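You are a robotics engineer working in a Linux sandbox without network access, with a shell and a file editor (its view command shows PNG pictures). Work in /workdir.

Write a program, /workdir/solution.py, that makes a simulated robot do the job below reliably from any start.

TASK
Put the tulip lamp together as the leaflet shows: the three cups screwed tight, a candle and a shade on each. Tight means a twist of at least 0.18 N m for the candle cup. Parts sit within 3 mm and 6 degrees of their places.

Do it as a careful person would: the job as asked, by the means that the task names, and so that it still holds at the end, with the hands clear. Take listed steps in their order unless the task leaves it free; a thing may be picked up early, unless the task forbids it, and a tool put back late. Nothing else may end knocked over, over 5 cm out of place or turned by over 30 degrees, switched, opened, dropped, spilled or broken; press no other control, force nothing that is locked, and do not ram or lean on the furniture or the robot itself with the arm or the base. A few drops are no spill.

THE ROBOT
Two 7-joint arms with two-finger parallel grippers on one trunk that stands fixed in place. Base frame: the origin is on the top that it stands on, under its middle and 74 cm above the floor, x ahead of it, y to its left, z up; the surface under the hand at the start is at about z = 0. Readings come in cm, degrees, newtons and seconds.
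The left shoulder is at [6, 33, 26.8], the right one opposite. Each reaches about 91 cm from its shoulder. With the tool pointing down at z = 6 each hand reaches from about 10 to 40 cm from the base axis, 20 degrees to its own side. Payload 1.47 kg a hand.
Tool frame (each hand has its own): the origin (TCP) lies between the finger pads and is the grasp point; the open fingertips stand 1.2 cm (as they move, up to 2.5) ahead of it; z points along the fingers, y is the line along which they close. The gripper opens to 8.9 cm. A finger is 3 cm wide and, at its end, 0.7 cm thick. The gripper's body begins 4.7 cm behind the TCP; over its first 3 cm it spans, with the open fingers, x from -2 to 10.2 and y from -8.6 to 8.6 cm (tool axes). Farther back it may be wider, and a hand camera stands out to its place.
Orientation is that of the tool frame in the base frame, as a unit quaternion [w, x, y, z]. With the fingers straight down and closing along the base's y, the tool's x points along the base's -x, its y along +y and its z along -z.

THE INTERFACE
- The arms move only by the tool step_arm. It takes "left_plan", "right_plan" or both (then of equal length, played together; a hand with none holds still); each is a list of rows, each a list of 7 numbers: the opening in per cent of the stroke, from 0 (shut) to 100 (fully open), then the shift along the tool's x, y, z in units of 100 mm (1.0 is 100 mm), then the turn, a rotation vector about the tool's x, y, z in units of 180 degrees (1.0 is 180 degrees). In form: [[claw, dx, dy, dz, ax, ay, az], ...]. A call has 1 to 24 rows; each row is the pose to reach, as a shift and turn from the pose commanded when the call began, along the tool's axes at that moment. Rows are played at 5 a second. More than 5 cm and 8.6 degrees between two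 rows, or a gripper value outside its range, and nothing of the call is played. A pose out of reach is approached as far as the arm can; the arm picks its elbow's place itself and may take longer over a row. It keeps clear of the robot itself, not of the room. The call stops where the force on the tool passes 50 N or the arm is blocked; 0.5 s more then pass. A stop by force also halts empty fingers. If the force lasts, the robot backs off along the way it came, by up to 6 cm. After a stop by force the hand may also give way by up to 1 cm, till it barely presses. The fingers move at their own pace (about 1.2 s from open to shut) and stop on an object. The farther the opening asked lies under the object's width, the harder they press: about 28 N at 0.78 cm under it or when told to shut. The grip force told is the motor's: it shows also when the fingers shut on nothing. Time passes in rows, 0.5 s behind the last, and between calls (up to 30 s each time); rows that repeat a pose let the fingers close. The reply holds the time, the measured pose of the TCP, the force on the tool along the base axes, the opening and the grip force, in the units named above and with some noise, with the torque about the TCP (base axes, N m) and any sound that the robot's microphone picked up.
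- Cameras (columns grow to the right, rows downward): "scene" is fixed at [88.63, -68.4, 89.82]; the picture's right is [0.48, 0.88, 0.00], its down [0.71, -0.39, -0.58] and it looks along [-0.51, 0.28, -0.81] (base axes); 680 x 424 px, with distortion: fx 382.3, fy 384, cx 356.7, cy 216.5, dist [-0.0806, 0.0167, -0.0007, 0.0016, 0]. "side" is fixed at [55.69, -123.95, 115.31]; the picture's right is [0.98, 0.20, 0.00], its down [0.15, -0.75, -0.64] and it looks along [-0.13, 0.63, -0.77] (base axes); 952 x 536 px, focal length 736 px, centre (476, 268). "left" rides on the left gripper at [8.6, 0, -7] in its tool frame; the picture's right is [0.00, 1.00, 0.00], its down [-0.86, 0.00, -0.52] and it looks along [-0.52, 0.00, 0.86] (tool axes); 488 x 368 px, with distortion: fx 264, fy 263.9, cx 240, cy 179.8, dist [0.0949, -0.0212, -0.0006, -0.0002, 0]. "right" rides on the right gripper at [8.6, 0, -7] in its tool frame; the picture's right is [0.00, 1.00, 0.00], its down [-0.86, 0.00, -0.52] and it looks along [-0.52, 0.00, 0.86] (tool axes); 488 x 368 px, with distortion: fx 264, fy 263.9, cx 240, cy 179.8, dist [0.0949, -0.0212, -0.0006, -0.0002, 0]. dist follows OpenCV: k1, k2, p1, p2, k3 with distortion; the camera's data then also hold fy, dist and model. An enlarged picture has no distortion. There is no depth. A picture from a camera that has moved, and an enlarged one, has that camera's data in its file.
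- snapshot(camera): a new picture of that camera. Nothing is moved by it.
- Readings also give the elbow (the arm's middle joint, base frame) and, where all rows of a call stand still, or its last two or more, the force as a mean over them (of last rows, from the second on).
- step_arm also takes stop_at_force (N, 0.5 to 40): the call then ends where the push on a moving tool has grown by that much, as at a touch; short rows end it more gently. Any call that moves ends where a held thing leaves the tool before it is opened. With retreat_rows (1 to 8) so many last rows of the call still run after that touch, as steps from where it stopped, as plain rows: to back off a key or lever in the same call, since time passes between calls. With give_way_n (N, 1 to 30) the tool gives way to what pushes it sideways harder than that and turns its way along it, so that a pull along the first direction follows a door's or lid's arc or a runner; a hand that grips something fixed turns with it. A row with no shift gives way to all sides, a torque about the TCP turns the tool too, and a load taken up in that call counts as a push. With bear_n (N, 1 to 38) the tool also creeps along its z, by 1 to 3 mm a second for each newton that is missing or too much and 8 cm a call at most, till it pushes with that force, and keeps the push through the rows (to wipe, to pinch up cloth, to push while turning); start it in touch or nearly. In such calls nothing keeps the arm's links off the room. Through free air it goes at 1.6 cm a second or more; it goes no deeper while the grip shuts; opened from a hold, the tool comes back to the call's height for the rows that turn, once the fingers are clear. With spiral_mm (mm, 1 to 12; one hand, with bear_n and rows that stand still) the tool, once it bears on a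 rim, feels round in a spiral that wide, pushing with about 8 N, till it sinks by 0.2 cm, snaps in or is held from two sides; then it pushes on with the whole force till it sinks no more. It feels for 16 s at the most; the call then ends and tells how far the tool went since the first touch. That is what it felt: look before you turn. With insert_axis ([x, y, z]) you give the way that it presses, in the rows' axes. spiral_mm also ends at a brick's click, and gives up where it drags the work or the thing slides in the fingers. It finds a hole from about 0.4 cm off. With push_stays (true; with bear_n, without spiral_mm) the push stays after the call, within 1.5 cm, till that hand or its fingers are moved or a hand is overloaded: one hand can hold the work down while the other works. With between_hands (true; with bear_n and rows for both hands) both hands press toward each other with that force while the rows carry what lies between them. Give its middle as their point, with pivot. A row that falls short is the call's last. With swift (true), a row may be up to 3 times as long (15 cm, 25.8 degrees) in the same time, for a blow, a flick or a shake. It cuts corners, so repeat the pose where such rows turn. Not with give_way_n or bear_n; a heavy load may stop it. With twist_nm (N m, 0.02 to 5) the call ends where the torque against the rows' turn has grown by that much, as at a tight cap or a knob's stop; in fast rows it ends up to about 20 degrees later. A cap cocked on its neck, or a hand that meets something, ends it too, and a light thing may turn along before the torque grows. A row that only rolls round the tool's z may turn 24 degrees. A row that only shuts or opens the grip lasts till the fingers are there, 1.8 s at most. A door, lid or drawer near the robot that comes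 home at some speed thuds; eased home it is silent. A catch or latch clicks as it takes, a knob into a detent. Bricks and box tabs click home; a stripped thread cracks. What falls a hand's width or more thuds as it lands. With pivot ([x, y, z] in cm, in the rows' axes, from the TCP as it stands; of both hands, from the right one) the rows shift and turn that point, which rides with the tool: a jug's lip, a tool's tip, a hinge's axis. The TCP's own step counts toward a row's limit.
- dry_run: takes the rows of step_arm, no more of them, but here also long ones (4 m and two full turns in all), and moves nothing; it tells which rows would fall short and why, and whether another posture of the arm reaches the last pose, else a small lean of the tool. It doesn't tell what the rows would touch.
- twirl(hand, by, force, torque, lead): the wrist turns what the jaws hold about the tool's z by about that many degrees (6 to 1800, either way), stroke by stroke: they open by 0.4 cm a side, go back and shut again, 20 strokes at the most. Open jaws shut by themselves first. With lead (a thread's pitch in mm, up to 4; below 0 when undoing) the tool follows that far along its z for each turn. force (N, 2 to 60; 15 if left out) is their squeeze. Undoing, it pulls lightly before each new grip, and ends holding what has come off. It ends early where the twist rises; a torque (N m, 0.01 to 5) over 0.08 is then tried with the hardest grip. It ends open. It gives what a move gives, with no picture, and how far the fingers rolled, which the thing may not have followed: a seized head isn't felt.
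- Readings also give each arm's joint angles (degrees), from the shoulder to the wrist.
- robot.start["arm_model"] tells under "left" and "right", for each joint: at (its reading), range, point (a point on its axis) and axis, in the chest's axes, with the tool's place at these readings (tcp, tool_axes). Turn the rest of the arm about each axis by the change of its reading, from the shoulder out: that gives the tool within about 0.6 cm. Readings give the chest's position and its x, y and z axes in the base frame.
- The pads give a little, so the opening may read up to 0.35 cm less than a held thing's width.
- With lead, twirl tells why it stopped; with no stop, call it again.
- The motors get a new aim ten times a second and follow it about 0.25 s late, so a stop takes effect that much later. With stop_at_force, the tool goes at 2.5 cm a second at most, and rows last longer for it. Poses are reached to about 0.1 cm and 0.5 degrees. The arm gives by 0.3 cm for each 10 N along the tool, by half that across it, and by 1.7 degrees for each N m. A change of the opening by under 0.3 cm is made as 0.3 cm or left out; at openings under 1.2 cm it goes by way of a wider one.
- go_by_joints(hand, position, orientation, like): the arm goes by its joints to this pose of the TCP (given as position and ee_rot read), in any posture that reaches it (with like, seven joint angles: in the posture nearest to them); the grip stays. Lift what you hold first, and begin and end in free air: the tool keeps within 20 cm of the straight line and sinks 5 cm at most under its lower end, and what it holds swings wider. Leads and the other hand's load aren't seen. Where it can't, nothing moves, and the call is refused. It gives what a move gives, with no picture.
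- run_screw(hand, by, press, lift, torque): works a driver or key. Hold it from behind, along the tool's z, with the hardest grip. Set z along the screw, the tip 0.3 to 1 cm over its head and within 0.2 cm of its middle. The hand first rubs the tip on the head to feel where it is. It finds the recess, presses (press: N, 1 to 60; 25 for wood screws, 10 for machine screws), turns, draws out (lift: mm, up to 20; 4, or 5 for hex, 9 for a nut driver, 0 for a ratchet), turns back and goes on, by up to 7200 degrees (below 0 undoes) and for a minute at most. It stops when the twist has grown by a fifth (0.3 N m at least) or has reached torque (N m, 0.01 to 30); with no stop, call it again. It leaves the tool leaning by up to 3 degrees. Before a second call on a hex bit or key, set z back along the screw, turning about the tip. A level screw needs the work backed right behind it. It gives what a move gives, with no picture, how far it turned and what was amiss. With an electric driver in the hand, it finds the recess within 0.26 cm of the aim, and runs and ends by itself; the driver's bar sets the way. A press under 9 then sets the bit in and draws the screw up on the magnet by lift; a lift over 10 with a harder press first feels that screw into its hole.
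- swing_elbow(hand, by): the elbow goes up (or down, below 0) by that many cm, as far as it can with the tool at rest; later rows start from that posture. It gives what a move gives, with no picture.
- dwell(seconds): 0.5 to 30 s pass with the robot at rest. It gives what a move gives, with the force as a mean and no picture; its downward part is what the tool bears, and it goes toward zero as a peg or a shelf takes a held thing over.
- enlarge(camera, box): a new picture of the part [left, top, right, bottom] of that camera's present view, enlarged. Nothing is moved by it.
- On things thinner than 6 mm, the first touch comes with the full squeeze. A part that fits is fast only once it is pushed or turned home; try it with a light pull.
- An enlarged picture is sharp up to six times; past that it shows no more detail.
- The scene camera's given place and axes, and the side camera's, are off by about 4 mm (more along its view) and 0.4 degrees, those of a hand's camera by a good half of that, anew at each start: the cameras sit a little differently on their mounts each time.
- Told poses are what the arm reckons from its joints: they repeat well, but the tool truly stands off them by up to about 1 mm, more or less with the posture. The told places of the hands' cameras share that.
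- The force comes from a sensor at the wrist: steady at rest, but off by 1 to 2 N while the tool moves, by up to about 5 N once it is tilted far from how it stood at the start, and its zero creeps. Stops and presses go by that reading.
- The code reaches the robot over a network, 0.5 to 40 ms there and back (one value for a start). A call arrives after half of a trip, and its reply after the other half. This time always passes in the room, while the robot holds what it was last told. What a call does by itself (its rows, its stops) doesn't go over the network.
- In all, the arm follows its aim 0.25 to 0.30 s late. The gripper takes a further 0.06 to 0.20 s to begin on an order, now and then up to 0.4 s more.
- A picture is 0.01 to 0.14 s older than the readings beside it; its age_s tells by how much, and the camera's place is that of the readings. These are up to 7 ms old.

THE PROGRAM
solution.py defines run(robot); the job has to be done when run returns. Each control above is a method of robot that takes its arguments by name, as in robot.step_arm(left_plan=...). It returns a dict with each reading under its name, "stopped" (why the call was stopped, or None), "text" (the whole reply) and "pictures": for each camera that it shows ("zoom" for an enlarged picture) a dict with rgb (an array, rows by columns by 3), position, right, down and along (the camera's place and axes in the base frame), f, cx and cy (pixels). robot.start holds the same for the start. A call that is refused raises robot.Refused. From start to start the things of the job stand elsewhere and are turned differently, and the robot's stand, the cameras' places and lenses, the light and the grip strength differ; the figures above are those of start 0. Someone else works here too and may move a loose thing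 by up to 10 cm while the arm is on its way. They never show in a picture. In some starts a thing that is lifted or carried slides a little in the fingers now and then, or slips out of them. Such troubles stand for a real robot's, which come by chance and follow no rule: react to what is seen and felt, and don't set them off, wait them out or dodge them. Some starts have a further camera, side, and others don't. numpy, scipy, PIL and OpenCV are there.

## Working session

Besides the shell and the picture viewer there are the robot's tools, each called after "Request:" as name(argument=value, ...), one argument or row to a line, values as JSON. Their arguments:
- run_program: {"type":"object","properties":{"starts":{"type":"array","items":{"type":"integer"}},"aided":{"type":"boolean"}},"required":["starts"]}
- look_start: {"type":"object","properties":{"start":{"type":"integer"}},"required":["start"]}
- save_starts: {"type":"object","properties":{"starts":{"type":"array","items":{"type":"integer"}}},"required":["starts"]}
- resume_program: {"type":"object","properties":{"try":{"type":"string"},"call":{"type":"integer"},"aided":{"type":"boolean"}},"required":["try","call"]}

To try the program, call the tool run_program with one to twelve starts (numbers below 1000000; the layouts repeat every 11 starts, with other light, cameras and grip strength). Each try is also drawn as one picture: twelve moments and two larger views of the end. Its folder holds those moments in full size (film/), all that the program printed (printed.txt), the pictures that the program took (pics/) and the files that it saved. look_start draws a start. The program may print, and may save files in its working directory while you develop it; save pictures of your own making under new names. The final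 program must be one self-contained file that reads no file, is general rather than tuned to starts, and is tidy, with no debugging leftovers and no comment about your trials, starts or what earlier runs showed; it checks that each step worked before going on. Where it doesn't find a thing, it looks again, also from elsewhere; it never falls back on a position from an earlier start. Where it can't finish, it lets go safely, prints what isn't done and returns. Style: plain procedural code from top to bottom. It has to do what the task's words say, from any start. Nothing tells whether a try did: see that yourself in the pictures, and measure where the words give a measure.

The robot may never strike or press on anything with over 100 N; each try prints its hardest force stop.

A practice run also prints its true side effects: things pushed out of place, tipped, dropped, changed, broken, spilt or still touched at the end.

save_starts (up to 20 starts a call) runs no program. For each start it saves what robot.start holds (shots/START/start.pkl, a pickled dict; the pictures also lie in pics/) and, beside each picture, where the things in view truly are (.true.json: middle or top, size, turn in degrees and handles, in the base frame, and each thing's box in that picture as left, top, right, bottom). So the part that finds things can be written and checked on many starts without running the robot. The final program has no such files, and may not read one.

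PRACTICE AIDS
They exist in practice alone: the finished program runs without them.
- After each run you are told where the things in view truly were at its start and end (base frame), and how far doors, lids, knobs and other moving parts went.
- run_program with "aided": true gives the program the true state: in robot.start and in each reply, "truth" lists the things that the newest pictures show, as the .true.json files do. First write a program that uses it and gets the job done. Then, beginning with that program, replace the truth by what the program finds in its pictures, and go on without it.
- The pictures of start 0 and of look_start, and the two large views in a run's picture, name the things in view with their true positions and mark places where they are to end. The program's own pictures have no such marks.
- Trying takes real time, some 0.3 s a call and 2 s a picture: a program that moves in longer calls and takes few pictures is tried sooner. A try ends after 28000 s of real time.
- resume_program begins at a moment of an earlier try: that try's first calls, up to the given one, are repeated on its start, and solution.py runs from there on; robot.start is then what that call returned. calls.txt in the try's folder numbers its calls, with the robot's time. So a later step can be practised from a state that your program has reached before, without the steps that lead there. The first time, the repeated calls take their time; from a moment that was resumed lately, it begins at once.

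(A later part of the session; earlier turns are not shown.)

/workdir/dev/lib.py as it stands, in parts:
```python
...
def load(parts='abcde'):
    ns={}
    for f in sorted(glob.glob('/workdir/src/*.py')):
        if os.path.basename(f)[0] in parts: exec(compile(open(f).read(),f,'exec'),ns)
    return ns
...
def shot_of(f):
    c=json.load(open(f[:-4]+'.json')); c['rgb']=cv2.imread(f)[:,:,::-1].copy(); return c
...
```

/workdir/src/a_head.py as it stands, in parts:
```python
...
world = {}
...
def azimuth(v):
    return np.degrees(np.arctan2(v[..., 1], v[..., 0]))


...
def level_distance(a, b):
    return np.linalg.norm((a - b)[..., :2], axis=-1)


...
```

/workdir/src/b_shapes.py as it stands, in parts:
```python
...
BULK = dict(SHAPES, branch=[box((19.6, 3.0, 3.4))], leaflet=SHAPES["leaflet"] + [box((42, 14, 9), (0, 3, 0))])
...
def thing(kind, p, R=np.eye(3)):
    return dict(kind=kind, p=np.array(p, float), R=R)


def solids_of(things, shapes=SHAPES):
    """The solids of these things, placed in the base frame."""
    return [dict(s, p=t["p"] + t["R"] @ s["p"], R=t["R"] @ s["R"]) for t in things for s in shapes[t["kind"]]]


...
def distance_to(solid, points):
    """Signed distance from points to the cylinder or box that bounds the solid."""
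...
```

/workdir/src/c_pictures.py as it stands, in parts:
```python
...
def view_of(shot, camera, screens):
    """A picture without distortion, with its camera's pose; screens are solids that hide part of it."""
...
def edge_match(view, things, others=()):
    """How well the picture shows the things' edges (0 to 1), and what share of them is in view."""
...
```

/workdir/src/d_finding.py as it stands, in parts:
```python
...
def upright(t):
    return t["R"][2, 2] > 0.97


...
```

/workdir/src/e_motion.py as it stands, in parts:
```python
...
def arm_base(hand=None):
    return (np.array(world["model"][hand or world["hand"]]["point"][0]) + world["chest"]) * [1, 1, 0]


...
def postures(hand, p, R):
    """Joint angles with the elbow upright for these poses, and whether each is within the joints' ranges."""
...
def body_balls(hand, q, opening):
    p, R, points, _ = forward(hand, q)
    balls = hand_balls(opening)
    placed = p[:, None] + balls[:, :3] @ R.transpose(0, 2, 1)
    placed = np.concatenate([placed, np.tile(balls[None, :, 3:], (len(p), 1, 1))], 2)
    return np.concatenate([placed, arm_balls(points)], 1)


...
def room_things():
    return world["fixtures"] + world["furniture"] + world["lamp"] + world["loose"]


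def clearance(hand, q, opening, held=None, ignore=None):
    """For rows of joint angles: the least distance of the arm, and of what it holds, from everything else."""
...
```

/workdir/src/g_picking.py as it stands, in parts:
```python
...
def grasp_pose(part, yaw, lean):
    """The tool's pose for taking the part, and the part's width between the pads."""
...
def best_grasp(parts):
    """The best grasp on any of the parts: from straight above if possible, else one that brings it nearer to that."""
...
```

```bash
cd /workdir && cat runs/015_start18/log.txt | cut -c1-200; ls runs/015_start11 runs/015_start11/film; grep -n "" runs/015_start11/calls.txt | head -150 | cut -c1-220
```

```text
   54.0    [1] foot foot [ 35.51 -28.01] key along 142.1 mount [-0.11 -3.36  0.85 -0.28  0.39 -0.47] match 0.82 [0.93, 0.9, 0.94, 0.92]
   54.0  taking the stem at [ 62.8 -43.8   2.6] lean 0
   89.8    [2] confirm stem 0.89 1.0 [-0.04 -0.02  0.  ]
   94.0    [3] confirm stem 0.87 1.0 [-0.08 -0.02  0.  ]
  101.4    [4] held stem 0.86 0.86 [ 0.   -0.01  6.83] (array([0.17, 0.07, 6.8 ]), array([-0.1,  0.9,  0. ])) (array([0.25, 0.05, 6.7 ]), array([ 0.1,  0.7, -0. ]))
  101.4    [5] lamp foot 0.88 [ 0.03 -0.04  0.  ] 142.1
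  112.0    [6] lower  False short 2.4 push [-0.3 -0.6 -0.2] [ 35.53 -27.99   4.45]
  113.7    [7] lower  False short 0.64 push [-0.3 -0.6 -0.3] [ 35.53 -28.     2.69]
  115.5    [8] lower  True short 0.01 push [-0.2 -0.2 -0.1] [ 35.51 -28.01   2.06]
  119.8    [9] seat stem 0.85 [0.01 0.04 0.07] 0.3
  119.8  the stem is on post 0
  119.8  taking the collar at [19.4  5.8  0.6] lean 0
  124.0    [10] confirm collar 0.98 1.0 [-0.02 -0.05  0.  ]
  128.0    [11] confirm collar 0.96 1.0 [ 0.   -0.05  0.  ]
  135.5    [12] held collar 0.89 0.89 [ 0.04 -0.    2.66] (array([0.14, 0.08, 2.63]), array([-0. , -0.4,  0. ])) (array([0.19, 0.08, 2.59]), array([-0.2, -0.1,  0. ]))
  135.5    [13] lamp foot 0.91 [ 0.   -0.03  0.  ] 142.1
  144.5    [14] lower  False short 0.72 push [ 0.2 -0.1 -0.3] [ 35.48 -28.09   7.95]
  146.4    [15] lower  True short 0.02 push [ 0.4  0.2 -0.2] [ 35.47 -28.1    7.25]
  150.3    [16] seat collar 0.93 [-0.01  0.02  0.04] 0.1
  150.3  the collar is on post 0
  150.3  taking the branch at [ 43.4 -19.7   1.7] lean 0
  155.3    [17] confirm branch 0.75 0.97 [-0. -0.  0.]
  160.1    [18] confirm branch 0.8 0.94 [-0.04 -0.05  0.  ]
  165.4    [19] held branch 0.77 0.78 [ 0.01 -0.    3.23] (array([-0.  ,  0.05,  3.24]), array([ 0. , -0.2,  0. ])) (array([0.07, 0.05, 3.19]), array([ 0. , -0.2,  0. ]))
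  165.4    [20] lamp foot 0.86 [-0.02  0.09  0.  ] 142.1
  171.7    [21] lower  False short 2.72 push [-0.3  0.1  0.8] [ 35.47 -28.01  11.15]
  172.6    [22] lower  False short 2.72 push [-0.2  0.2  0.1] [ 35.47 -28.01  11.15]
  181.7    [23] spiral  stopped in row 1 (right hand): it sank and bears again, or is held from two sides; the commanded pose is now the measured one [ 0.01 -0.04 -2.8 ]
  181.7    [24] lower  False short -0.08 push [0.7 0.6 0.5] [ 35.49 -28.05   8.35]
  185.4    [25] seat branch 0.69 [ 0.02  0.01 -0.05] 0.9
  185.4  the branch is on post 0
  185.4  taking the dish at [13.4 -0.9  0.6] lean -16
  191.8    [26] confirm dish 0.8 1.0 [-0.02 -0.    0.  ]
  195.9    [27] confirm dish 0.8 1.0 [ 0.09 -0.06  0.  ]
  203.0    [28] held dish 0.8 0.8 [ 1.44 -0.    2.47] (array([ 1.25, -0.05,  2.48]), array([-0.1, -0.5,  0. ])) (array([ 1.31, -0.05,  2.42]), array([-0.3, -0.3,  0. ]))
  211.5  taking the dish at [14.8 -0.1  0.6] lean 0
  214.7    [29] confirm dish 0.83 1.0 [-0.01 -0.03  0.  ]
  218.7    [30] confirm dish 0.76 1.0 [-0.02 -0.03  0.  ]
  225.9    [31] held dish 0.78 0.78 [-0.1   0.    2.53] (array([-0.03,  0.09,  2.52]), array([-0. , -0.6,  0. ])) (array([0.02, 0.09, 2.49]), array([-0.6, -0.6,  0. ]))
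  225.9    [32] prelamp  [-0.04 -0.05  0.  ] 140.8
  225.9    [33] lamp foot 0.78 [-0.03 -0.04  0.  ] 140.8
  231.1    [34] lower  True short -0.01 push [ 0.  -0.1  0. ] [ 35.45 -28.02  11.82]
  234.3    [35] seat dish 0.75 [ 0.04  0.02 -0.03] 0.3
  234.3  the dish is on post 0
  234.3  taking the dish at [ 25.7 -20.9   0.6] lean -35
  241.9    [36] confirm dish 0.85 1.0 [ 0.02 -0.03  0.  ]
  245.8    [37] confirm dish 0.88 1.0 [ 0.05 -0.01  0.  ]
  253.3    [38] held dish 0.88 0.88 [ 1.69 -0.    2.38] (array([ 1.72, -0.04,  2.38]), array([ 0. , -0.2, -0. ])) (array([ 1.75, -0.04,  2.35]), array([ 0. , -0.1,  0. ]))
  261.5  taking the dish at [ 27.4 -15.    0.6] lean 0
  265.3    [39] confirm dish 0.84 1.0 [-0.   -0.02  0.  ]
  269.4    [40] confirm dish 0.81 1.0 [-0.04 -0.17  0.  ]
  279.1    [41] held dish 0.75 0.75 [-0.02 -0.    2.47] (array([0.17, 0.06, 2.47]), array([ 0. , -0.4, -0. ])) (array([0.21, 0.05, 2.43]), array([-0.5, -0.2, -0. ]))
  279.1    [42] prelamp  [ 0.04 -0.04  0.  ] 139.8
  279.1    [43] lamp foot 0.91 [ 0.04 -0.06  0.  ] 139.7
  284.4    [44] lower  True short 0.04 push [0.1 0.  0.1] [ 42.   -33.6    9.47]
  287.8    [45] seat dish 0.79 [ 0.02 -0.01  0.04] 0.3
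  287.8  the dish is on post -1
  287.8  taking the dish at [ 18.2 -34.    0.6] lean -30
  293.4    [46] confirm dish 0.81 1.0 [-0.03 -0.02  0.  ]
  299.2    [47] confirm dish 0.8 1.0 [-0.03 -0.06  0.  ]
  308.8    [48] held dish 0.81 0.82 [ 1.63 -0.    2.38] (array([ 1.59, -0.07,  2.37]), array([ 0.1, -0.2,  0. ])) (array([ 1.63, -0.06,  2.33]), array([ 0.3, -0.2, -0. ]))
  317.1  taking the dish at [ 27.5 -15.    0.6] lean 0
  320.5    [49] confirm dish 0.85 1.0 [-0.01 -0.04  0.  ]
  324.5    [50] confirm dish 0.81 1.0 [ 0.02 -0.08  0.  ]
  333.5    [51] held dish 0.75 0.74 [-0.04  0.    2.47] (array([ 0.06, -0.15,  2.47]), array([-0.1, -0.7, -0. ])) (array([-0.02, -0.13,  2.54]), array([ 0.9, -1.7, -0. ]))
  333.5    [52] prelamp  [-0.09  0.06  0.  ] 140.1
  333.5    [53] lamp foot 0.89 [-0.1   0.06  0.  ] 140.2
  338.9    [54] lower  True short 0.02 push [ 0.3 -0.3 -0.1] [ 28.93 -22.62   9.45]
  342.2    [55] seat dish 0.79 [-0.    0.06  0.02] 0.8
  342.2  the dish is on post 1
  342.2  taking the cup at [27.2  4.4  1.8] lean 0
  347.1    [56] confirm cup 0.95 1.0 [ 0.   -0.03  0.  ]
  351.1    [57] confirm cup 0.93 1.0 [ 0.03 -0.07  0.  ]
  357.9    [58] held cup 0.88 0.88 [-0.04  0.01  3.77] (array([0.15, 0.04, 3.73]), array([-0. ,  0.1, -0. ])) (array([0.17, 0.04, 3.71]), array([-0. ,  0.1, -0. ]))
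  357.9    [59] prelamp  [0.09 0.   0.  ] 140.2
  357.9    [60] lamp foot 0.78 [ 0.1 -0.   0. ] 140.2
  362.3    [61] lower  False short 0.72 push [ 0.1  0.  -0.1] [ 35.55 -27.95  13.17]
  364.6    [62] lower  False short 0.05 push [-1.1 -1.5  0.4] [ 35.51 -28.01  12.5 ]
  435.5  the cup was turned by 1060.0 degrees: None
  459.7  the cup was turned by 37.0 degrees: the twist at the wrist rose to the torque asked for
  462.1    [63] seat cup 0.92 [ 0.02 -0.    0.02] 0.2
  462.1  the cup is on post 0
  462.1  taking the cup at [11.5 15.3  1.8] lean 0
  467.8    [64] confirm cup 0.93 1.0 [ 0.01 -0.02  0.  ]
  471.9    [65] confirm cup 0.92 1.0 [ 0.01 -0.04  0.  ]
  481.4    [66] held cup 0.86 0.86 [-0.   -0.    3.82] (array([0.17, 0.04, 3.78]), array([-0.1, -0.1,  0. ])) (array([0.19, 0.05, 3.76]), array([-0.2, -0.1,  0. ]))
  481.4    [67] prelamp  [ 0.03 -0.02  0.  ] 139.0
  481.4    [68] lamp foot 0.78 [ 0.04 -0.01  0.  ] 139.1
  486.8    [69] lower  False short 0.05 push [-1.4  0.7  1. ] [ 41.97 -33.61  10.1 ]
  555.2  the cup was turned by 1020.0 degrees: None
  579.1  the cup was turned by 84.0 degrees: the twist at the wrist rose to the torque asked for
  581.4    [70] seat cup 0.84 [-0.06 -0.11 -0.02] 0.4
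  581.4  the cup is on post -1
  581.4  taking the cup at [33.5 -3.1  1.8] lean 0
  587.4    [71] confirm cup 0.95 1.0 [ 0.01 -0.01  0.  ]
  591.3    [72] confirm cup 0.94 1.0 [-0.   -0.08  0.  ]
  599.2    [73] held cup 0.84 0.6 [-0.07 -0.    3.84] (array([ 0.06, -0.18,  3.77]), array([-0.1, -0.2, -0. ])) (array([-2.29,  0.06,  5.08]), array([ -1.4, -10.5,   0.1]))
  599.2    [74] prelamp  [-0.09  0.07  0.  ] 139.9
  599.2    [75] lamp foot 0.78 [-0.08  0.07  0.  ] 139.9
  603.5    [76] lower  False short 0.77 push [ 0.1 -0.7  0.9] [ 29.01 -22.46  10.82]
  604.9    [77] lower  False short 0.73 push [ 1.2 -0.3 -0.5] [ 28.97 -22.5   10.78]
  619.2    [78] spiral  None [-0.93  0.13 -0.74]
  619.2    [79] lower  True short -0.01 push [ 4.9 -0.5 -0.4] [ 28.07 -22.39  10.04]
  698.5  the cup was turned by 1082.0 degrees: the twist at the wrist rose to the torque asked for
  700.9    [80] seat cup 0.45 [0.12 0.   0.36] 1.3
  700.9    [81] seat2 cup 0.81 [-0.29  0.3   0.52] 2.2
  721.3  the cup was turned by 1.0 degrees: the twist at the wrist rose to the torque asked for
  723.4    [82] seat cup 0.31 [ 0.06 -0.02 -0.2 ] 0.6
  723.4    [83] seat2 cup 0.46 [-0.08  0.27 -0.15] 2.8
  723.4  the cup is not on the lamp
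  760.6  the arm refused a move: it found no way there; nothing moved
  760.6  the arm refused a move: it found no way there; nothing moved
runs/015_start11:
calls.txt
d001.pkl
d001_foot.jpg
d002.pkl
d002_confirm.jpg
d003.pkl
d003_confirm.jpg
d004.pkl
d004_held.jpg
d005.pkl
d005_confirm.jpg
d006.pkl
d006_confirm.jpg
d007.pkl
d007_held.jpg
d008.pkl
d008_lamp.jpg
d010.pkl
d010_seat.jpg
d011.pkl
d011_confirm.jpg
d012.pkl
d012_confirm.jpg
d013.pkl
d013_confirm.jpg
d014.pkl
d014_confirm.jpg
d015.pkl
d015_confirm.jpg
d016.pkl
d016_confirm.jpg
d017.pkl
d017_confirm.jpg
d018.pkl
d018_confirm.jpg
d019.pkl
d019_confirm.jpg
d020.pkl
d020_confirm.jpg
d021.pkl
d021_confirm.jpg
d022.pkl
d022_confirm.jpg
film
film.png
log.txt
pics
printed.txt
solution.py
state00.pkl
state01.pkl

runs/015_start11/film:
00_0s.png
01_17s.png
02_33s.png
03_70s.png
04_86s.png
05_105s.png
06_125s.png
07_148s.png
08_177s.png
09_207s.png
10_245s.png
11_282s.png
1:1 1.2 s step_arm
2:2 2.4 s step_arm
3:3 4.5 s go_by_joints
4:4 6.6 s go_by_joints
5:5 10.2 s go_by_joints
6:6 11.2 s dwell
7:7 11.2 s enlarge
8:8 11.3 s enlarge
9:9 11.3 s enlarge
10:10 11.3 s enlarge
11:11 11.5 s enlarge
12:12 11.5 s enlarge
13:13 11.5 s enlarge
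14:14 11.5 s enlarge
15:15 11.6 s enlarge
16:16 11.7 s enlarge
17:17 11.7 s enlarge
18:18 11.7 s enlarge
19:19 14.5 s go_by_joints
20:20 15.5 s dwell
21:21 15.5 s enlarge
22:22 15.6 s enlarge
23:23 15.6 s enlarge
24:24 15.6 s enlarge
25:25 17.1 s go_by_joints
26:26 18.1 s dwell
27:27 18.1 s enlarge
28:28 18.2 s enlarge
29:29 18.2 s enlarge
30:30 18.2 s enlarge
31:31 19.8 s go_by_joints
32:32 20.8 s dwell
33:33 20.8 s enlarge
34:34 20.8 s enlarge
35:35 20.8 s enlarge
36:36 20.9 s enlarge
37:37 22.5 s go_by_joints
38:38 23.6 s dwell
39:39 23.6 s enlarge
40:40 23.6 s enlarge
41:41 23.6 s enlarge
42:42 23.6 s enlarge
43:43 26.5 s go_by_joints
44:44 27.5 s dwell
45:45 27.5 s enlarge
46:46 27.5 s enlarge
47:47 27.6 s enlarge
48:48 27.6 s enlarge
49:49 30.2 s go_by_joints
50:50 31.2 s dwell
51:51 31.2 s enlarge
52:52 31.3 s enlarge
53:53 31.3 s enlarge
54:54 31.3 s enlarge
55:55 32.8 s go_by_joints
56:56 33.8 s dwell
57:57 33.8 s enlarge
58:58 33.8 s enlarge
59:59 33.8 s enlarge
60:60 33.9 s enlarge
61:61 36.1 s go_by_joints
62:62 37.1 s dwell
63:63 37.1 s enlarge
64:64 37.1 s enlarge
65:65 37.1 s enlarge
66:66 37.2 s enlarge
67:67 42.5 s go_by_joints
68:68 43.5 s dwell
69:69 43.6 s enlarge
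70:70 43.6 s enlarge
71:71 46.2 s go_by_joints
72:72 47.2 s dwell
73:73 47.2 s enlarge
74:74 47.2 s enlarge
75:75 49.8 s go_by_joints
76:76 50.8 s dwell
77:77 50.8 s enlarge
78:78 50.9 s enlarge
79:79 53.4 s go_by_joints
80:80 54.4 s dwell
81:81 54.5 s enlarge
82:82 54.5 s enlarge
83:83 69.6 s step_arm
84:84 71.5 s go_by_joints
85:85 73.3 s go_by_joints
86:86 74.3 s dwell
87:87 74.3 s enlarge
88:88 74.7 s enlarge
89:89 75.6 s step_arm
90:90 78.8 s step_arm
91:91 78.8 s enlarge
92:92 80.2 s step_arm
93:93 82.0 s step_arm
94:94 83.8 s go_by_joints
95:95 85.0 s go_by_joints
96:96 86.2 s go_by_joints
97:97 87.2 s dwell
98:98 87.2 s enlarge
99:99 87.6 s enlarge
100:100 90.5 s step_arm
101:101 93.1 s step_arm
102:102 94.3 s step_arm
103:103 95.9 s step_arm
104:104 97.0 s step_arm
105:105 98.1 s go_by_joints
106:106 99.1 s dwell
107:107 99.1 s enlarge
108:108 99.6 s enlarge
109:109 100.5 s step_arm
110:110 103.7 s step_arm
111:111 103.7 s enlarge
112:112 105.1 s step_arm
113:113 106.7 s step_arm
114:114 108.2 s go_by_joints
115:115 109.5 s go_by_joints
116:116 110.8 s go_by_joints
117:117 111.8 s dwell
118:118 111.8 s enlarge
119:119 112.2 s enlarge
120:120 113.4 s step_arm
121:121 118.8 s step_arm
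122:122 124.2 s step_arm
123:123 125.2 s step_arm
124:124 127.2 s step_arm
125:125 128.2 s dwell
126:126 128.2 s enlarge
127:127 129.6 s step_arm
128:128 131.8 s go_by_joints
129:129 133.1 s go_by_joints
130:130 134.1 s dwell
131:131 134.2 s enlarge
132:132 134.3 s enlarge
133:133 135.2 s step_arm
134:134 137.8 s step_arm
135:135 138.5 s step_arm
136:136 139.7 s step_arm
137:137 141.7 s go_by_joints
138:138 142.8 s dwell
139:139 142.8 s enlarge
140:140 142.8 s enlarge
141:141 142.8 s enlarge
142:142 142.8 s enlarge
143:143 144.3 s go_by_joints
144:144 145.3 s dwell
145:145 145.3 s enlarge
146:146 145.3 s enlarge
147:147 145.3 s enlarge
148:148 145.4 s enlarge
149:149 147.8 s step_arm
150:150 149.0 s step_arm
```

View /workdir/runs/015_start11/film.png

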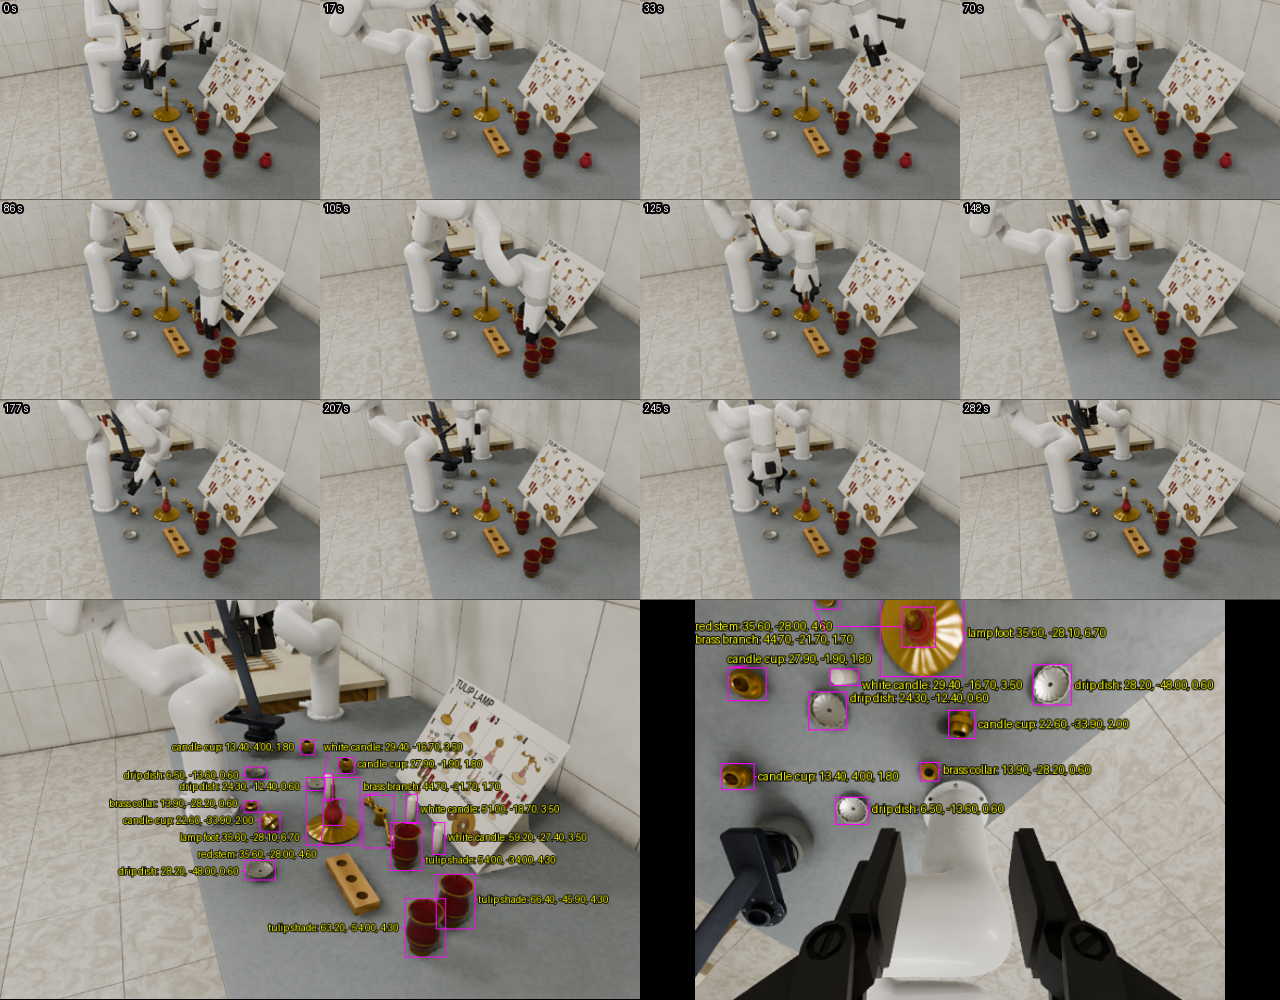

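```bash
cd /workdir && ls runs shots; cat > dev/layouts.py <<'EOF'
from lib import *
import glob
for run in sorted(glob.glob('/workdir/runs/012_start*'))+sorted(glob.glob('/workdir/runs/011_start*')):
    if not os.path.exists(run+'/found.pkl'): continue
    F=pickle.load(open(run+'/found.pkl','rb'))
    sg=1 if F[1]['p'][1]>0 else -1
    base=np.array([6,33*sg,0])
    print(run, 'foot',F[1]['p'][:2].round(1))
    print('   ', ', '.join(f"{t['kind']}{'' if upright(t) else '*'}({t['p'][0]:.0f},{t['p'][1]:.0f})r{level_distance(t['p'],base):.0f}" for t in sorted(F[2:],key=lambda t:level_distance(t['p'],base))))
EOF
cd dev && python layouts.py
```

```text
runs:
002_start10
003_start10
004_start10
005_start10
006_start10
007_start10
008_start10
009_start10
010_start10
011_start0
011_start4
011_start7
012_start1
012_start15
012_start2
012_start21
012_start5
012_start6
012_start8
012_start9
013_start1
014_start1
015_start10
015_start11
015_start18
015_start26

shots:
0
1
10
2
4
5
6
7
8
9
/workdir/runs/012_start1 foot [ 35.7 -28. ]
    cup(3,-19)r14, collar(10,-13)r20, candle(29,-44)r25, dish(27,-17)r26, dish(13,-7)r27, dish(22,-2)r34, cup(10,4)r37, cup(32,-6)r38, stem(48,-33)r42, block(47,-45)r42, shade(43,-56)r44, branch(49,-20)r45, shade(56,-39)r50, shade(68,-44)r62, candle(68,-23)r63, candle(66,-59)r65
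/workdir/runs/012_start15 foot [28.5 20.9]
    cup(18,27)r13, shade(-4,21)r16, dish(22,33)r16, block(12,10)r24, dish(32,48)r30, candle(37,30)r31, stem(11,-2)r35, shade(27,0)r39, cup(46,34)r40, branch(41,14)r40, candle(14,-9)r42, shade(3,-10)r43, dish(53,25)r48, candle(31,-16)r55, cup(59,51)r56, collar(67,44)r62
/workdir/runs/012_start2 foot [35.6 28.2]
    dish(19,35)r14, stem(5,19)r14, block(19,17)r21, candle(8,8)r25, shade(27,11)r30, shade(19,4)r32, branch(37,49)r34, candle(35,14)r35, candle(39,20)r36, cup(45,36)r39, shade(32,0)r42, cup(47,19)r43, dish(46,57)r47, collar(55,37)r49, cup(63,55)r61, dish(78,37)r72
/workdir/runs/012_start21 foot [35.7 28.1]
    candle(11,24)r11, candle(17,27)r13, shade(22,40)r18, block(19,17)r21, shade(4,10)r23, candle(25,9)r31, dish(35,50)r34, shade(23,2)r36, branch(38,15)r37, cup(46,44)r41, collar(42,54)r42, cup(48,36)r43, stem(27,-8)r47, dish(58,56)r57, cup(62,44)r57, dish(74,49)r69
/workdir/runs/012_start5 foot [ 35.6 -27.9]
    dish(26,-35)r20, cup(24,-20)r22, cup(13,-7)r27, shade(31,-43)r27, cup(31,-13)r32, dish(19,3)r38, collar(38,-9)r40, block(47,-44)r42, dish(45,-16)r43, candle(44,-57)r45, shade(53,-39)r48, branch(57,-30)r51, stem(49,-64)r53, candle(59,-63)r61, candle(67,-60)r66, shade(73,-49)r69
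/workdir/runs/012_start6 foot [ 35.4 -28.1]
    dish(10,-21)r12, candle(21,-38)r16, dish(25,-19)r23, collar(16,-11)r24, shade(36,-48)r34, dish(21,-1)r36, cup(13,3)r36, cup(33,-2)r41, branch(45,-19)r41, block(47,-45)r42, shade(51,-36)r46, cup(56,-30)r50, candle(52,-56)r52, shade(52,-66)r57, candle(57,-59)r58, stem(64,-35)r58
/workdir/runs/012_start8 foot [ 32.1 -24.5]
    cup(13,-25)r11, dish(2,-18)r15, dish(22,-18)r21, branch(32,-42)r28, cup(16,-6)r28, candle(28,-14)r29, cup(11,1)r35, candle(38,-17)r36, block(43,-41)r38, collar(43,-12)r42, shade(48,-19)r44, shade(51,-29)r45, dish(17,13)r47, stem(62,-33)r56, candle(56,-59)r56, shade(76,-34)r70
/workdir/runs/012_start9 foot [ 35.6 -28. ]
    dish(20,-28)r15, cup(20,-39)r16, candle(30,-37)r24, cup(12,-8)r26, cup(27,-18)r26, shade(35,-44)r31, dish(28,-7)r34, dish(17,3)r37, branch(44,-21)r40, candle(47,-36)r41, block(47,-44)r42, candle(57,-27)r51, collar(19,19)r54, shade(68,-39)r62, shade(60,-64)r62, stem(79,-43)r74
/workdir/runs/011_start0 foot [ 35.7 -27.9]
    collar(14,-28)r9, cup(24,-34)r18, dish(7,-13)r20, dish(28,-48)r27, dish(24,-12)r28, candle(29,-17)r29, cup(14,4)r38, cup(28,-2)r38, branch(45,-21)r40, block(47,-44)r42, candle(51,-19)r47, shade(54,-34)r48, candle(59,-27)r54, shade(63,-54)r61, shade(71,-41)r65, stem(80,-43)r75
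/workdir/runs/011_start4 foot [28.5 21.1]
    cup(17,27)r13, shade(-4,21)r16, dish(22,33)r16, block(12,10)r24, dish(32,48)r30, candle(37,30)r31, stem(11,-2)r35, shade(27,0)r39, cup(46,35)r40, branch(41,14)r40, candle(14,-8)r42, shade(3,-10)r43, dish(53,25)r48, candle(31,-16)r55, cup(59,51)r56, collar(67,44)r62
/workdir/runs/011_start7 foot [ 35.8 -28.1]
    dish(18,-34)r13, candle*(19,-22)r17, dish(26,-21)r23, shade(31,-41)r26, dish(14,-1)r33, branch(44,-20)r40, cup(34,-3)r41, collar(20,6)r41, block(47,-45)r42, cup(27,4)r43, candle(51,-39)r46, candle(49,-54)r48, cup(12,15)r49, shade(58,-32)r52, shade(54,-64)r57, stem(63,-44)r58
```

```bash
cd /workdir && ls runs/015_start11/pics | sed -n 50,75p | tr '\n' ' '; cat dev/mont.py; cat runs/015_start11/printed.txt | head -30
```

```text
036_zoom.png 037_zoom.json 037_zoom.png 038_zoom.json 038_zoom.png 039_zoom.json 039_zoom.png 043_zoom.json 043_zoom.png 044_zoom.json 044_zoom.png 045_zoom.json 045_zoom.png 046_zoom.json 046_zoom.png 049_zoom.json 049_zoom.png 050_zoom.json 050_zoom.png 051_zoom.json 051_zoom.png 053_zoom.json 053_zoom.png 056_zoom.json 056_zoom.png 057_zoom.json import sys,cv2,numpy as np,glob
out=sys.argv[1]; cols=int(sys.argv[2]); fs=[]
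for a in sys.argv[3:]: fs+=sorted(glob.glob(a))
im=[]
for f in fs:
    i=cv2.imread(f); cv2.putText(i,f.split('/')[-1][:-4],(4,16),0,0.5,(0,255,255),1); im.append(i)
H=max(i.shape[0] for i in im); W=max(i.shape[1] for i in im)
im=[cv2.copyMakeBorder(i,0,H-i.shape[0],0,W-i.shape[1],0) for i in im]
while len(im)%cols: im.append(np.zeros_like(im[0]))
cv2.imwrite(out,np.vstack([np.hstack(im[i:i+cols]) for i in range(0,len(im),cols)]))
Not done: collar on post 0, branch on post 0, dish on post 0, dish on post -1, dish on post 1, cup on post 0, cup on post -1, cup on post 1, candle on post 0, candle on post -1, candle on post 1, shade on post -1, shade on post 1, shade on post 0
```

```bash
cd /workdir && R=runs/015_start11; ls $R/pics/*.png | sed -n 38,60p | tr '\n' ' '; python dev/mont.py pics/e.png 3 $R/pics/08[7-9]_*.png $R/pics/09[0-9]_*.png $R/pics/10[0-9]_*.png; python -c "
import cv2; i=cv2.imread('pics/e.png'); print(i.shape); cv2.imwrite('pics/e.png',cv2.resize(i,None,fx=1500/i.shape[1],fy=1500/i.shape[1],interpolation=cv2.INTER_AREA))"
```

```text
runs/015_start11/pics/057_zoom.png runs/015_start11/pics/058_zoom.png runs/015_start11/pics/059_zoom.png runs/015_start11/pics/063_zoom.png runs/015_start11/pics/064_zoom.png runs/015_start11/pics/065_zoom.png runs/015_start11/pics/066_zoom.png runs/015_start11/pics/069_zoom.png runs/015_start11/pics/070_zoom.png runs/015_start11/pics/071_zoom.png runs/015_start11/pics/072_zoom.png runs/015_start11/pics/076_zoom.png runs/015_start11/pics/077_zoom.png runs/015_start11/pics/080_zoom.png runs/015_start11/pics/081_zoom.png runs/015_start11/pics/085_zoom.png runs/015_start11/pics/086_zoom.png runs/015_start11/pics/089_zoom.png runs/015_start11/pics/090_zoom.png runs/015_start11/pics/096_zoom.png runs/015_start11/pics/097_zoom.png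 runs/015_start11/pics/101_zoom.png runs/015_start11/pics/110_zoom.png (744, 1464, 3)
```

View /workdir/pics/e.png

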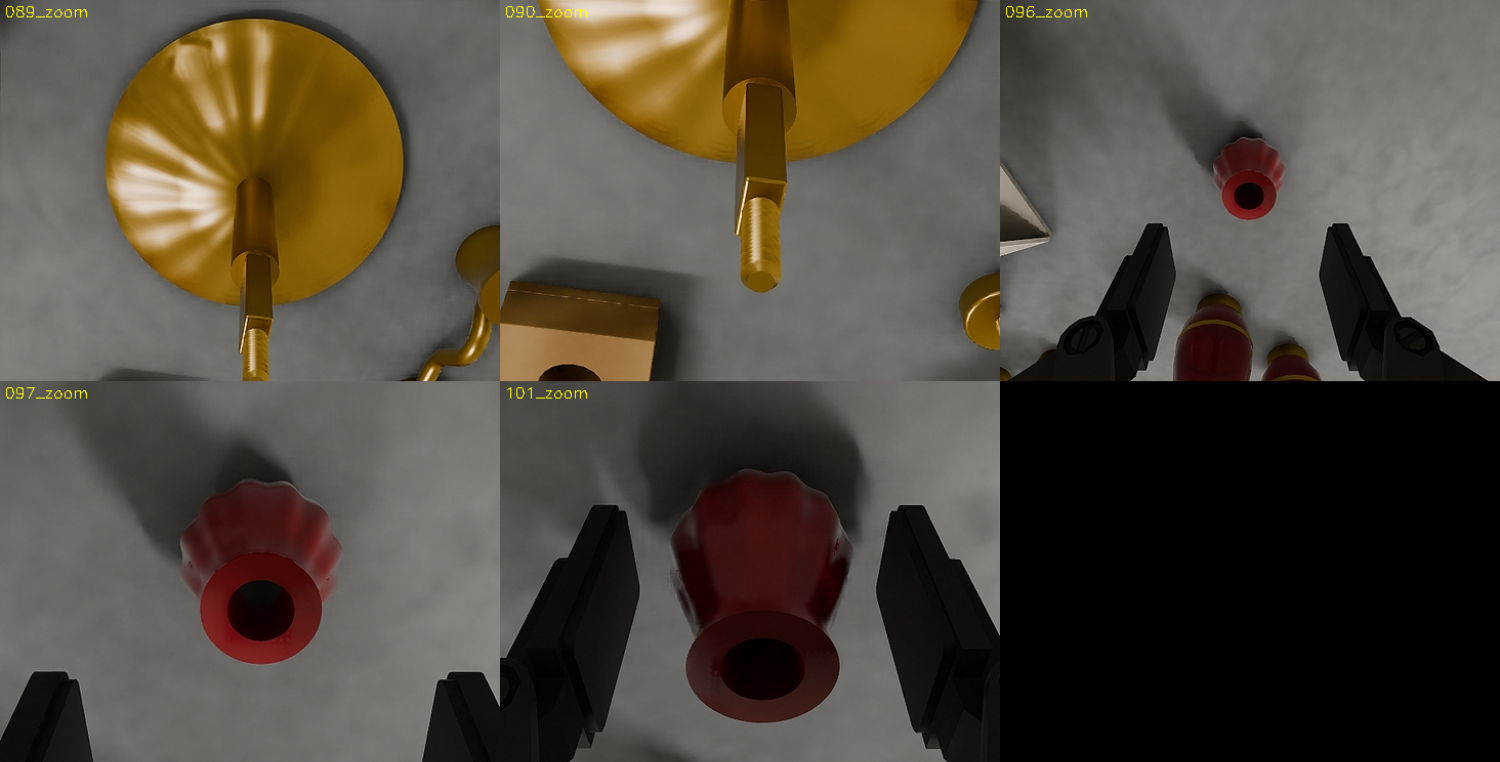

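```bash
cd /workdir && R=runs/015_start11; python dev/mont.py pics/e.png 2 $R/film/03*.png $R/film/04*.png $R/pics/11[0-9]_*.png $R/pics/12[0-2]_*.png; python -c "
import cv2; i=cv2.imread('pics/e.png'); print(i.shape); cv2.imwrite('pics/e.png',cv2.resize(i,None,fx=1400/i.shape[1],fy=1400/i.shape[1],interpolation=cv2.INTER_AREA))"
cd dev; cat > t2.py <<'EOF'
from lib import *
for n in (2,3,4,5,6,7,11):
    d=pickle.load(open(f'/workdir/runs/015_start11/d{n:03d}.pkl','rb'))
    print(n,d['time'],d['tool'][0].round(1),[t['p'][:2].round(1).tolist() for t in d['others'] if t['kind']=='shade'])
EOF
python t2.py
```

```text
(1200, 1280, 3)
2 74.3 [ 78.8 -43.4  10.6] [[70.6, -41.2], [63.1, -54.0], [54.0, -34.0]]
3 78.8 [ 79.6 -43.1   3.5] [[70.6, -41.2], [63.1, -54.0], [54.0, -34.0]]
4 87.2 [ 60.  -42.5   9.5] []
5 99.1 [ 60.3 -42.5  13.9] [[63.1, -53.9], [54.0, -34.0], [66.3, -45.8]]
6 103.7 [ 60.1 -42.4   6.8] [[63.1, -53.9], [54.0, -34.0], [66.3, -45.8]]
7 111.8 [ 35.5 -28.1  23.7] []
11 134.1 [ 17.3 -26.    8.8] [[63.1, -53.9], [54.0, -34.0], [66.3, -45.8]]
```

View /workdir/pics/e.png

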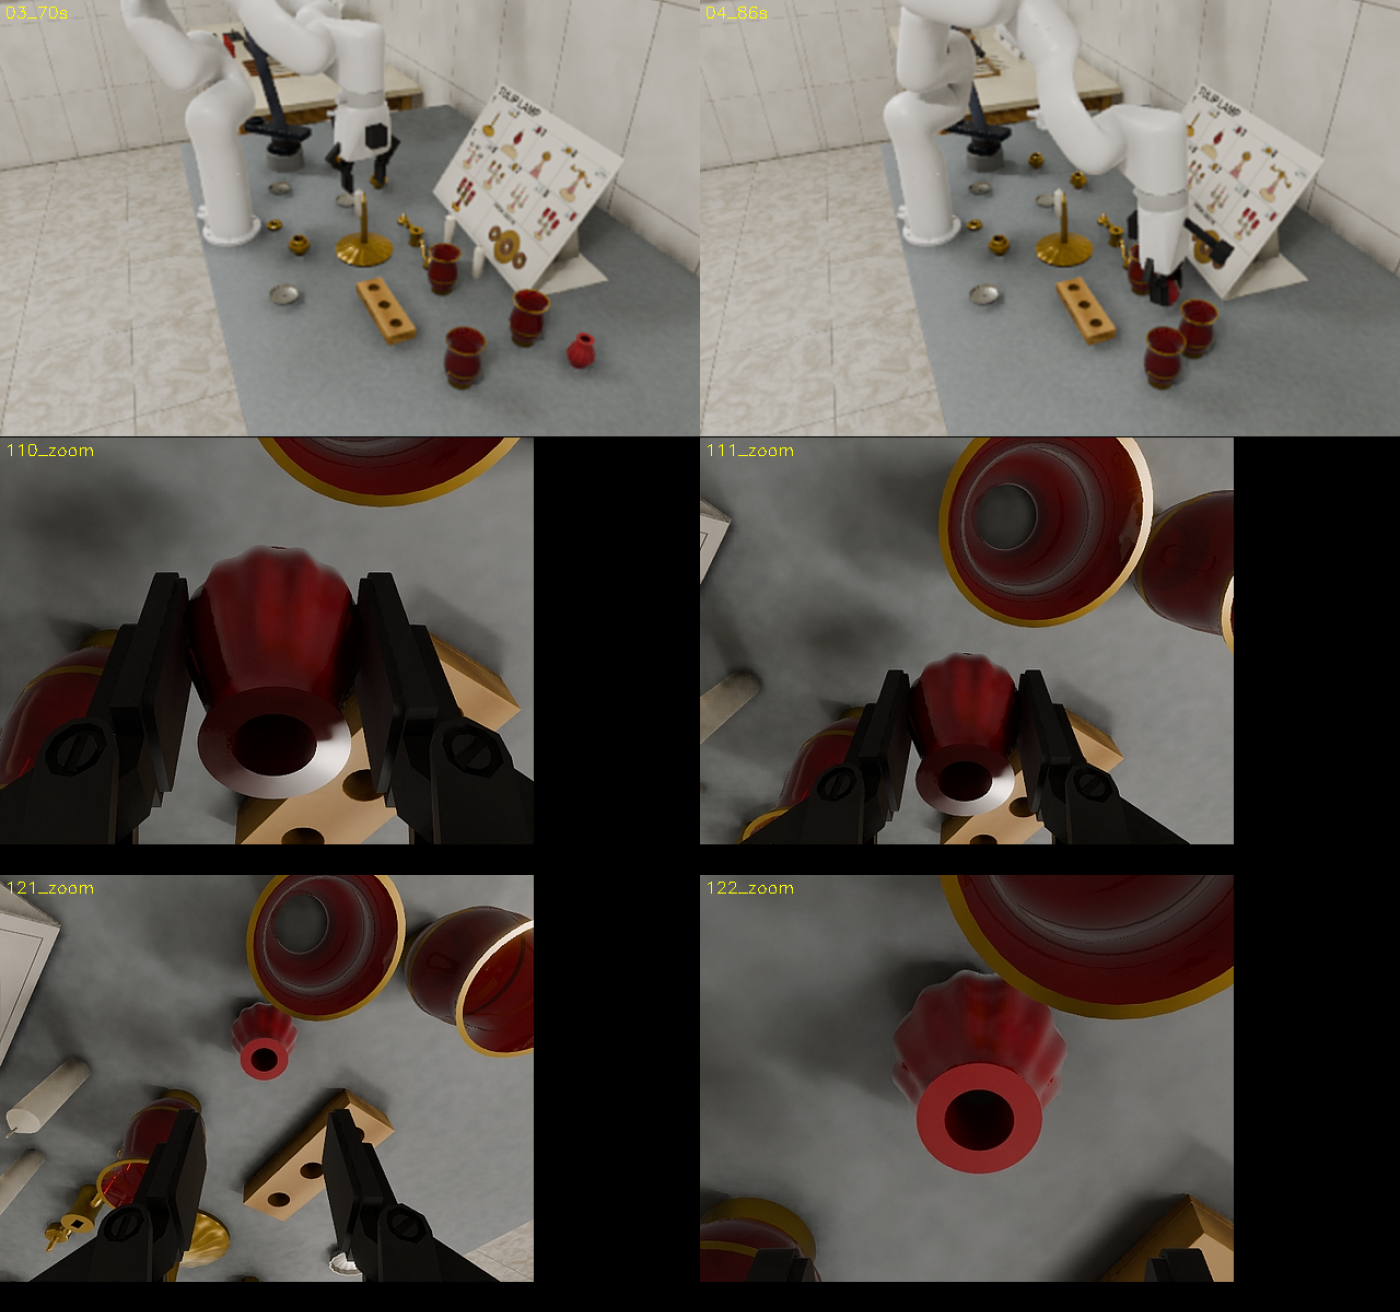

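```bash
cd /workdir/dev; cat > t2.py <<'EOF'
from lib import *
d=pickle.load(open('/workdir/runs/015_start11/d002.pkl','rb')); world['mount']=d['mount']
v=view_of(shot_of('/workdir/runs/015_start11/pics/096_zoom.png'),'right',d['view']['screens'])
for p in ([70.6,-41.2,0],[66.3,-45.8,0],[63.1,-54,0]): print(p,edge_match(v,[thing('shade',p)]))
keep,steps=pickle.load(open('/workdir/runs/015_start11/state01.pkl','rb')); world.update(keep)
part=[t for t in world['loose'] if t['kind']=='collar'][0]
g=best_grasp([part]); print({k:g[k] for k in ('yaw','lean','p','back','opening','worth')})
q,ok=postures('right',np.array([g['p']-s*g['R'][:,2] for s in (7,5,3,1,0)]),np.array([g['R']]*5)); print(q.round(1),ok)
print(world['model']['right']['range'])
for lean in (-20,-25,-30,-35,-40,-45,-50,-55):
  row=[]
  for dy in range(-90,91,15):
    yaw=azimuth(part['p']-arm_base())+dy
    p,R,w=grasp_pose(part,yaw,lean)
    q,ok=postures('right',np.array([p-s*R[:,2] for s in (7,3,0)]),np.array([R]*3))
    row.append(f"{clearance('right',q,5,ignore=part).min():5.1f}{'*' if ok.all() else ' '}")
  print(lean,' '.join(row))
print('left arm')
for lean in (0,8,16,24,32):
  row=[]
  for dy in range(-90,91,15):
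    yaw=azimuth(part['p']-arm_base('left'))+dy
    p,R,w=grasp_pose(part,yaw,lean)
    q,ok=postures('left',np.array([p-s*R[:,2] for s in (7,3,0)]),np.array([R]*3))
    b=body_balls('left',q,5)
    gap=min((distance_to(s,b[:,:-2,:3])-b[:,:-2,3]).min() for s in solids_of([t for t in room_things() if t is not part],BULK))
    row.append(f"{gap:5.1f}{'*' if ok.all() else ' '}")
  print(lean,' '.join(row))
EOF
python t2.py
```

```text
[70.6, -41.2, 0] (-0.05622353801531783, 0.4061433447098976)
[66.3, -45.8, 0] (0.9199663563815841, 0.35080645161290325)
[63.1, -54, 0] (0.9531905896234311, 0.20673076923076922)
{'yaw': np.float64(31.637618993811383), 'lean': -35, 'p': array([ 13.90482897, -28.12592053,   3.08033022]), 'back': 7.0, 'opening': 5.4, 'worth': np.float64(1.0456237804401374)}
[[ 31.7 -21.    0.  163.9   0.   72.1   0. ]
 [ 31.7 -20.2   0.  166.9   0.   68.3   0. ]
 [ 31.7 -19.    0.  169.7   0.   64.2   0. ]
 [ 31.7 -17.    0.  172.3   0.   59.7   0. ]
 [ 31.7 -15.8   0.  173.6   0.   57.2   0. ]] [ True  True  True  True  True]
[[-175.0, 175.0], [-116.0, 118.0], [-175.0, 175.0], [-3.0, 181.0], [-175.0, 175.0], [-95.0, 178.0], [-175.0, 175.0]]
-20  -6.1   -6.9   -4.6   -3.6   -3.0   -2.7   -2.7   -2.8   -3.0   -3.6   -4.6   -6.9   -6.1 
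-25  -6.3   -3.9   -2.9   -2.3   -2.0   -1.9   -1.8   -1.9   -2.0   -2.3   -2.9   -3.9   -6.4 
-30  -3.8   -2.7   -2.1   -1.8   -1.3   -1.0   -0.9*  -1.0   -1.3   -1.8   -2.1   -2.7   -3.8 
-35  -2.8   -2.2   -2.1   -1.0*   0.2*   0.6*   0.7*   0.6*   0.1*  -0.6*  -1.4   -2.2   -2.8 
-40  -2.4   -2.6   -3.1*  -1.1*   0.4*   0.5*  -0.2*   0.5*   0.5*   0.2*  -0.3*  -1.2   -2.4 
-45  -1.3   -2.5*  -4.0*  -1.1*  -0.6*  -0.6*  -1.3*  -0.6*  -0.6*  -0.6*  -0.6*  -0.6*  -1.3 
-50  -1.7*  -2.5*  -4.0*  -1.7*  -1.7*  -1.7*  -1.7*  -1.7*  -1.7*  -1.7*  -1.7*  -1.7*  -1.7*
-55  -2.8*  -2.8*  -3.0*  -2.8*  -2.8*  -2.8*  -2.8*  -2.8*  -2.8*  -2.8*  -2.8*  -2.8*  -2.8*
left arm
0  -3.9*  -6.2*  -6.8*  -4.4*  -2.1*  -0.7*  -1.6*  -2.4*  -2.5*  -1.9*  -0.7*  -0.9*  -1.7*
8  -3.9*  -5.9*  -6.2*  -4.4*  -2.3*  -0.5*  -1.4*  -2.3*  -2.6*  -2.8*  -2.1*  -2.9*  -3.6*
16  -3.6*  -5.1*  -5.3*  -4.0*  -2.3*  -0.6*  -1.1*  -2.2*  -2.6*  -3.2*  -3.3*  -3.8*  -5.7*
24  -2.7*  -3.5*  -3.6*  -3.0*  -1.9*  -0.6*  -0.5*  -1.7*  -2.6*  -3.2*  -4.3*  -4.5*  -5.9*
32  -1.4*  -1.8*  -1.9*  -1.5*  -1.0*  -0.2*  -0.5   -1.2*  -2.4*  -3.2*  -4.2*  -5.9*  -6.3*
```

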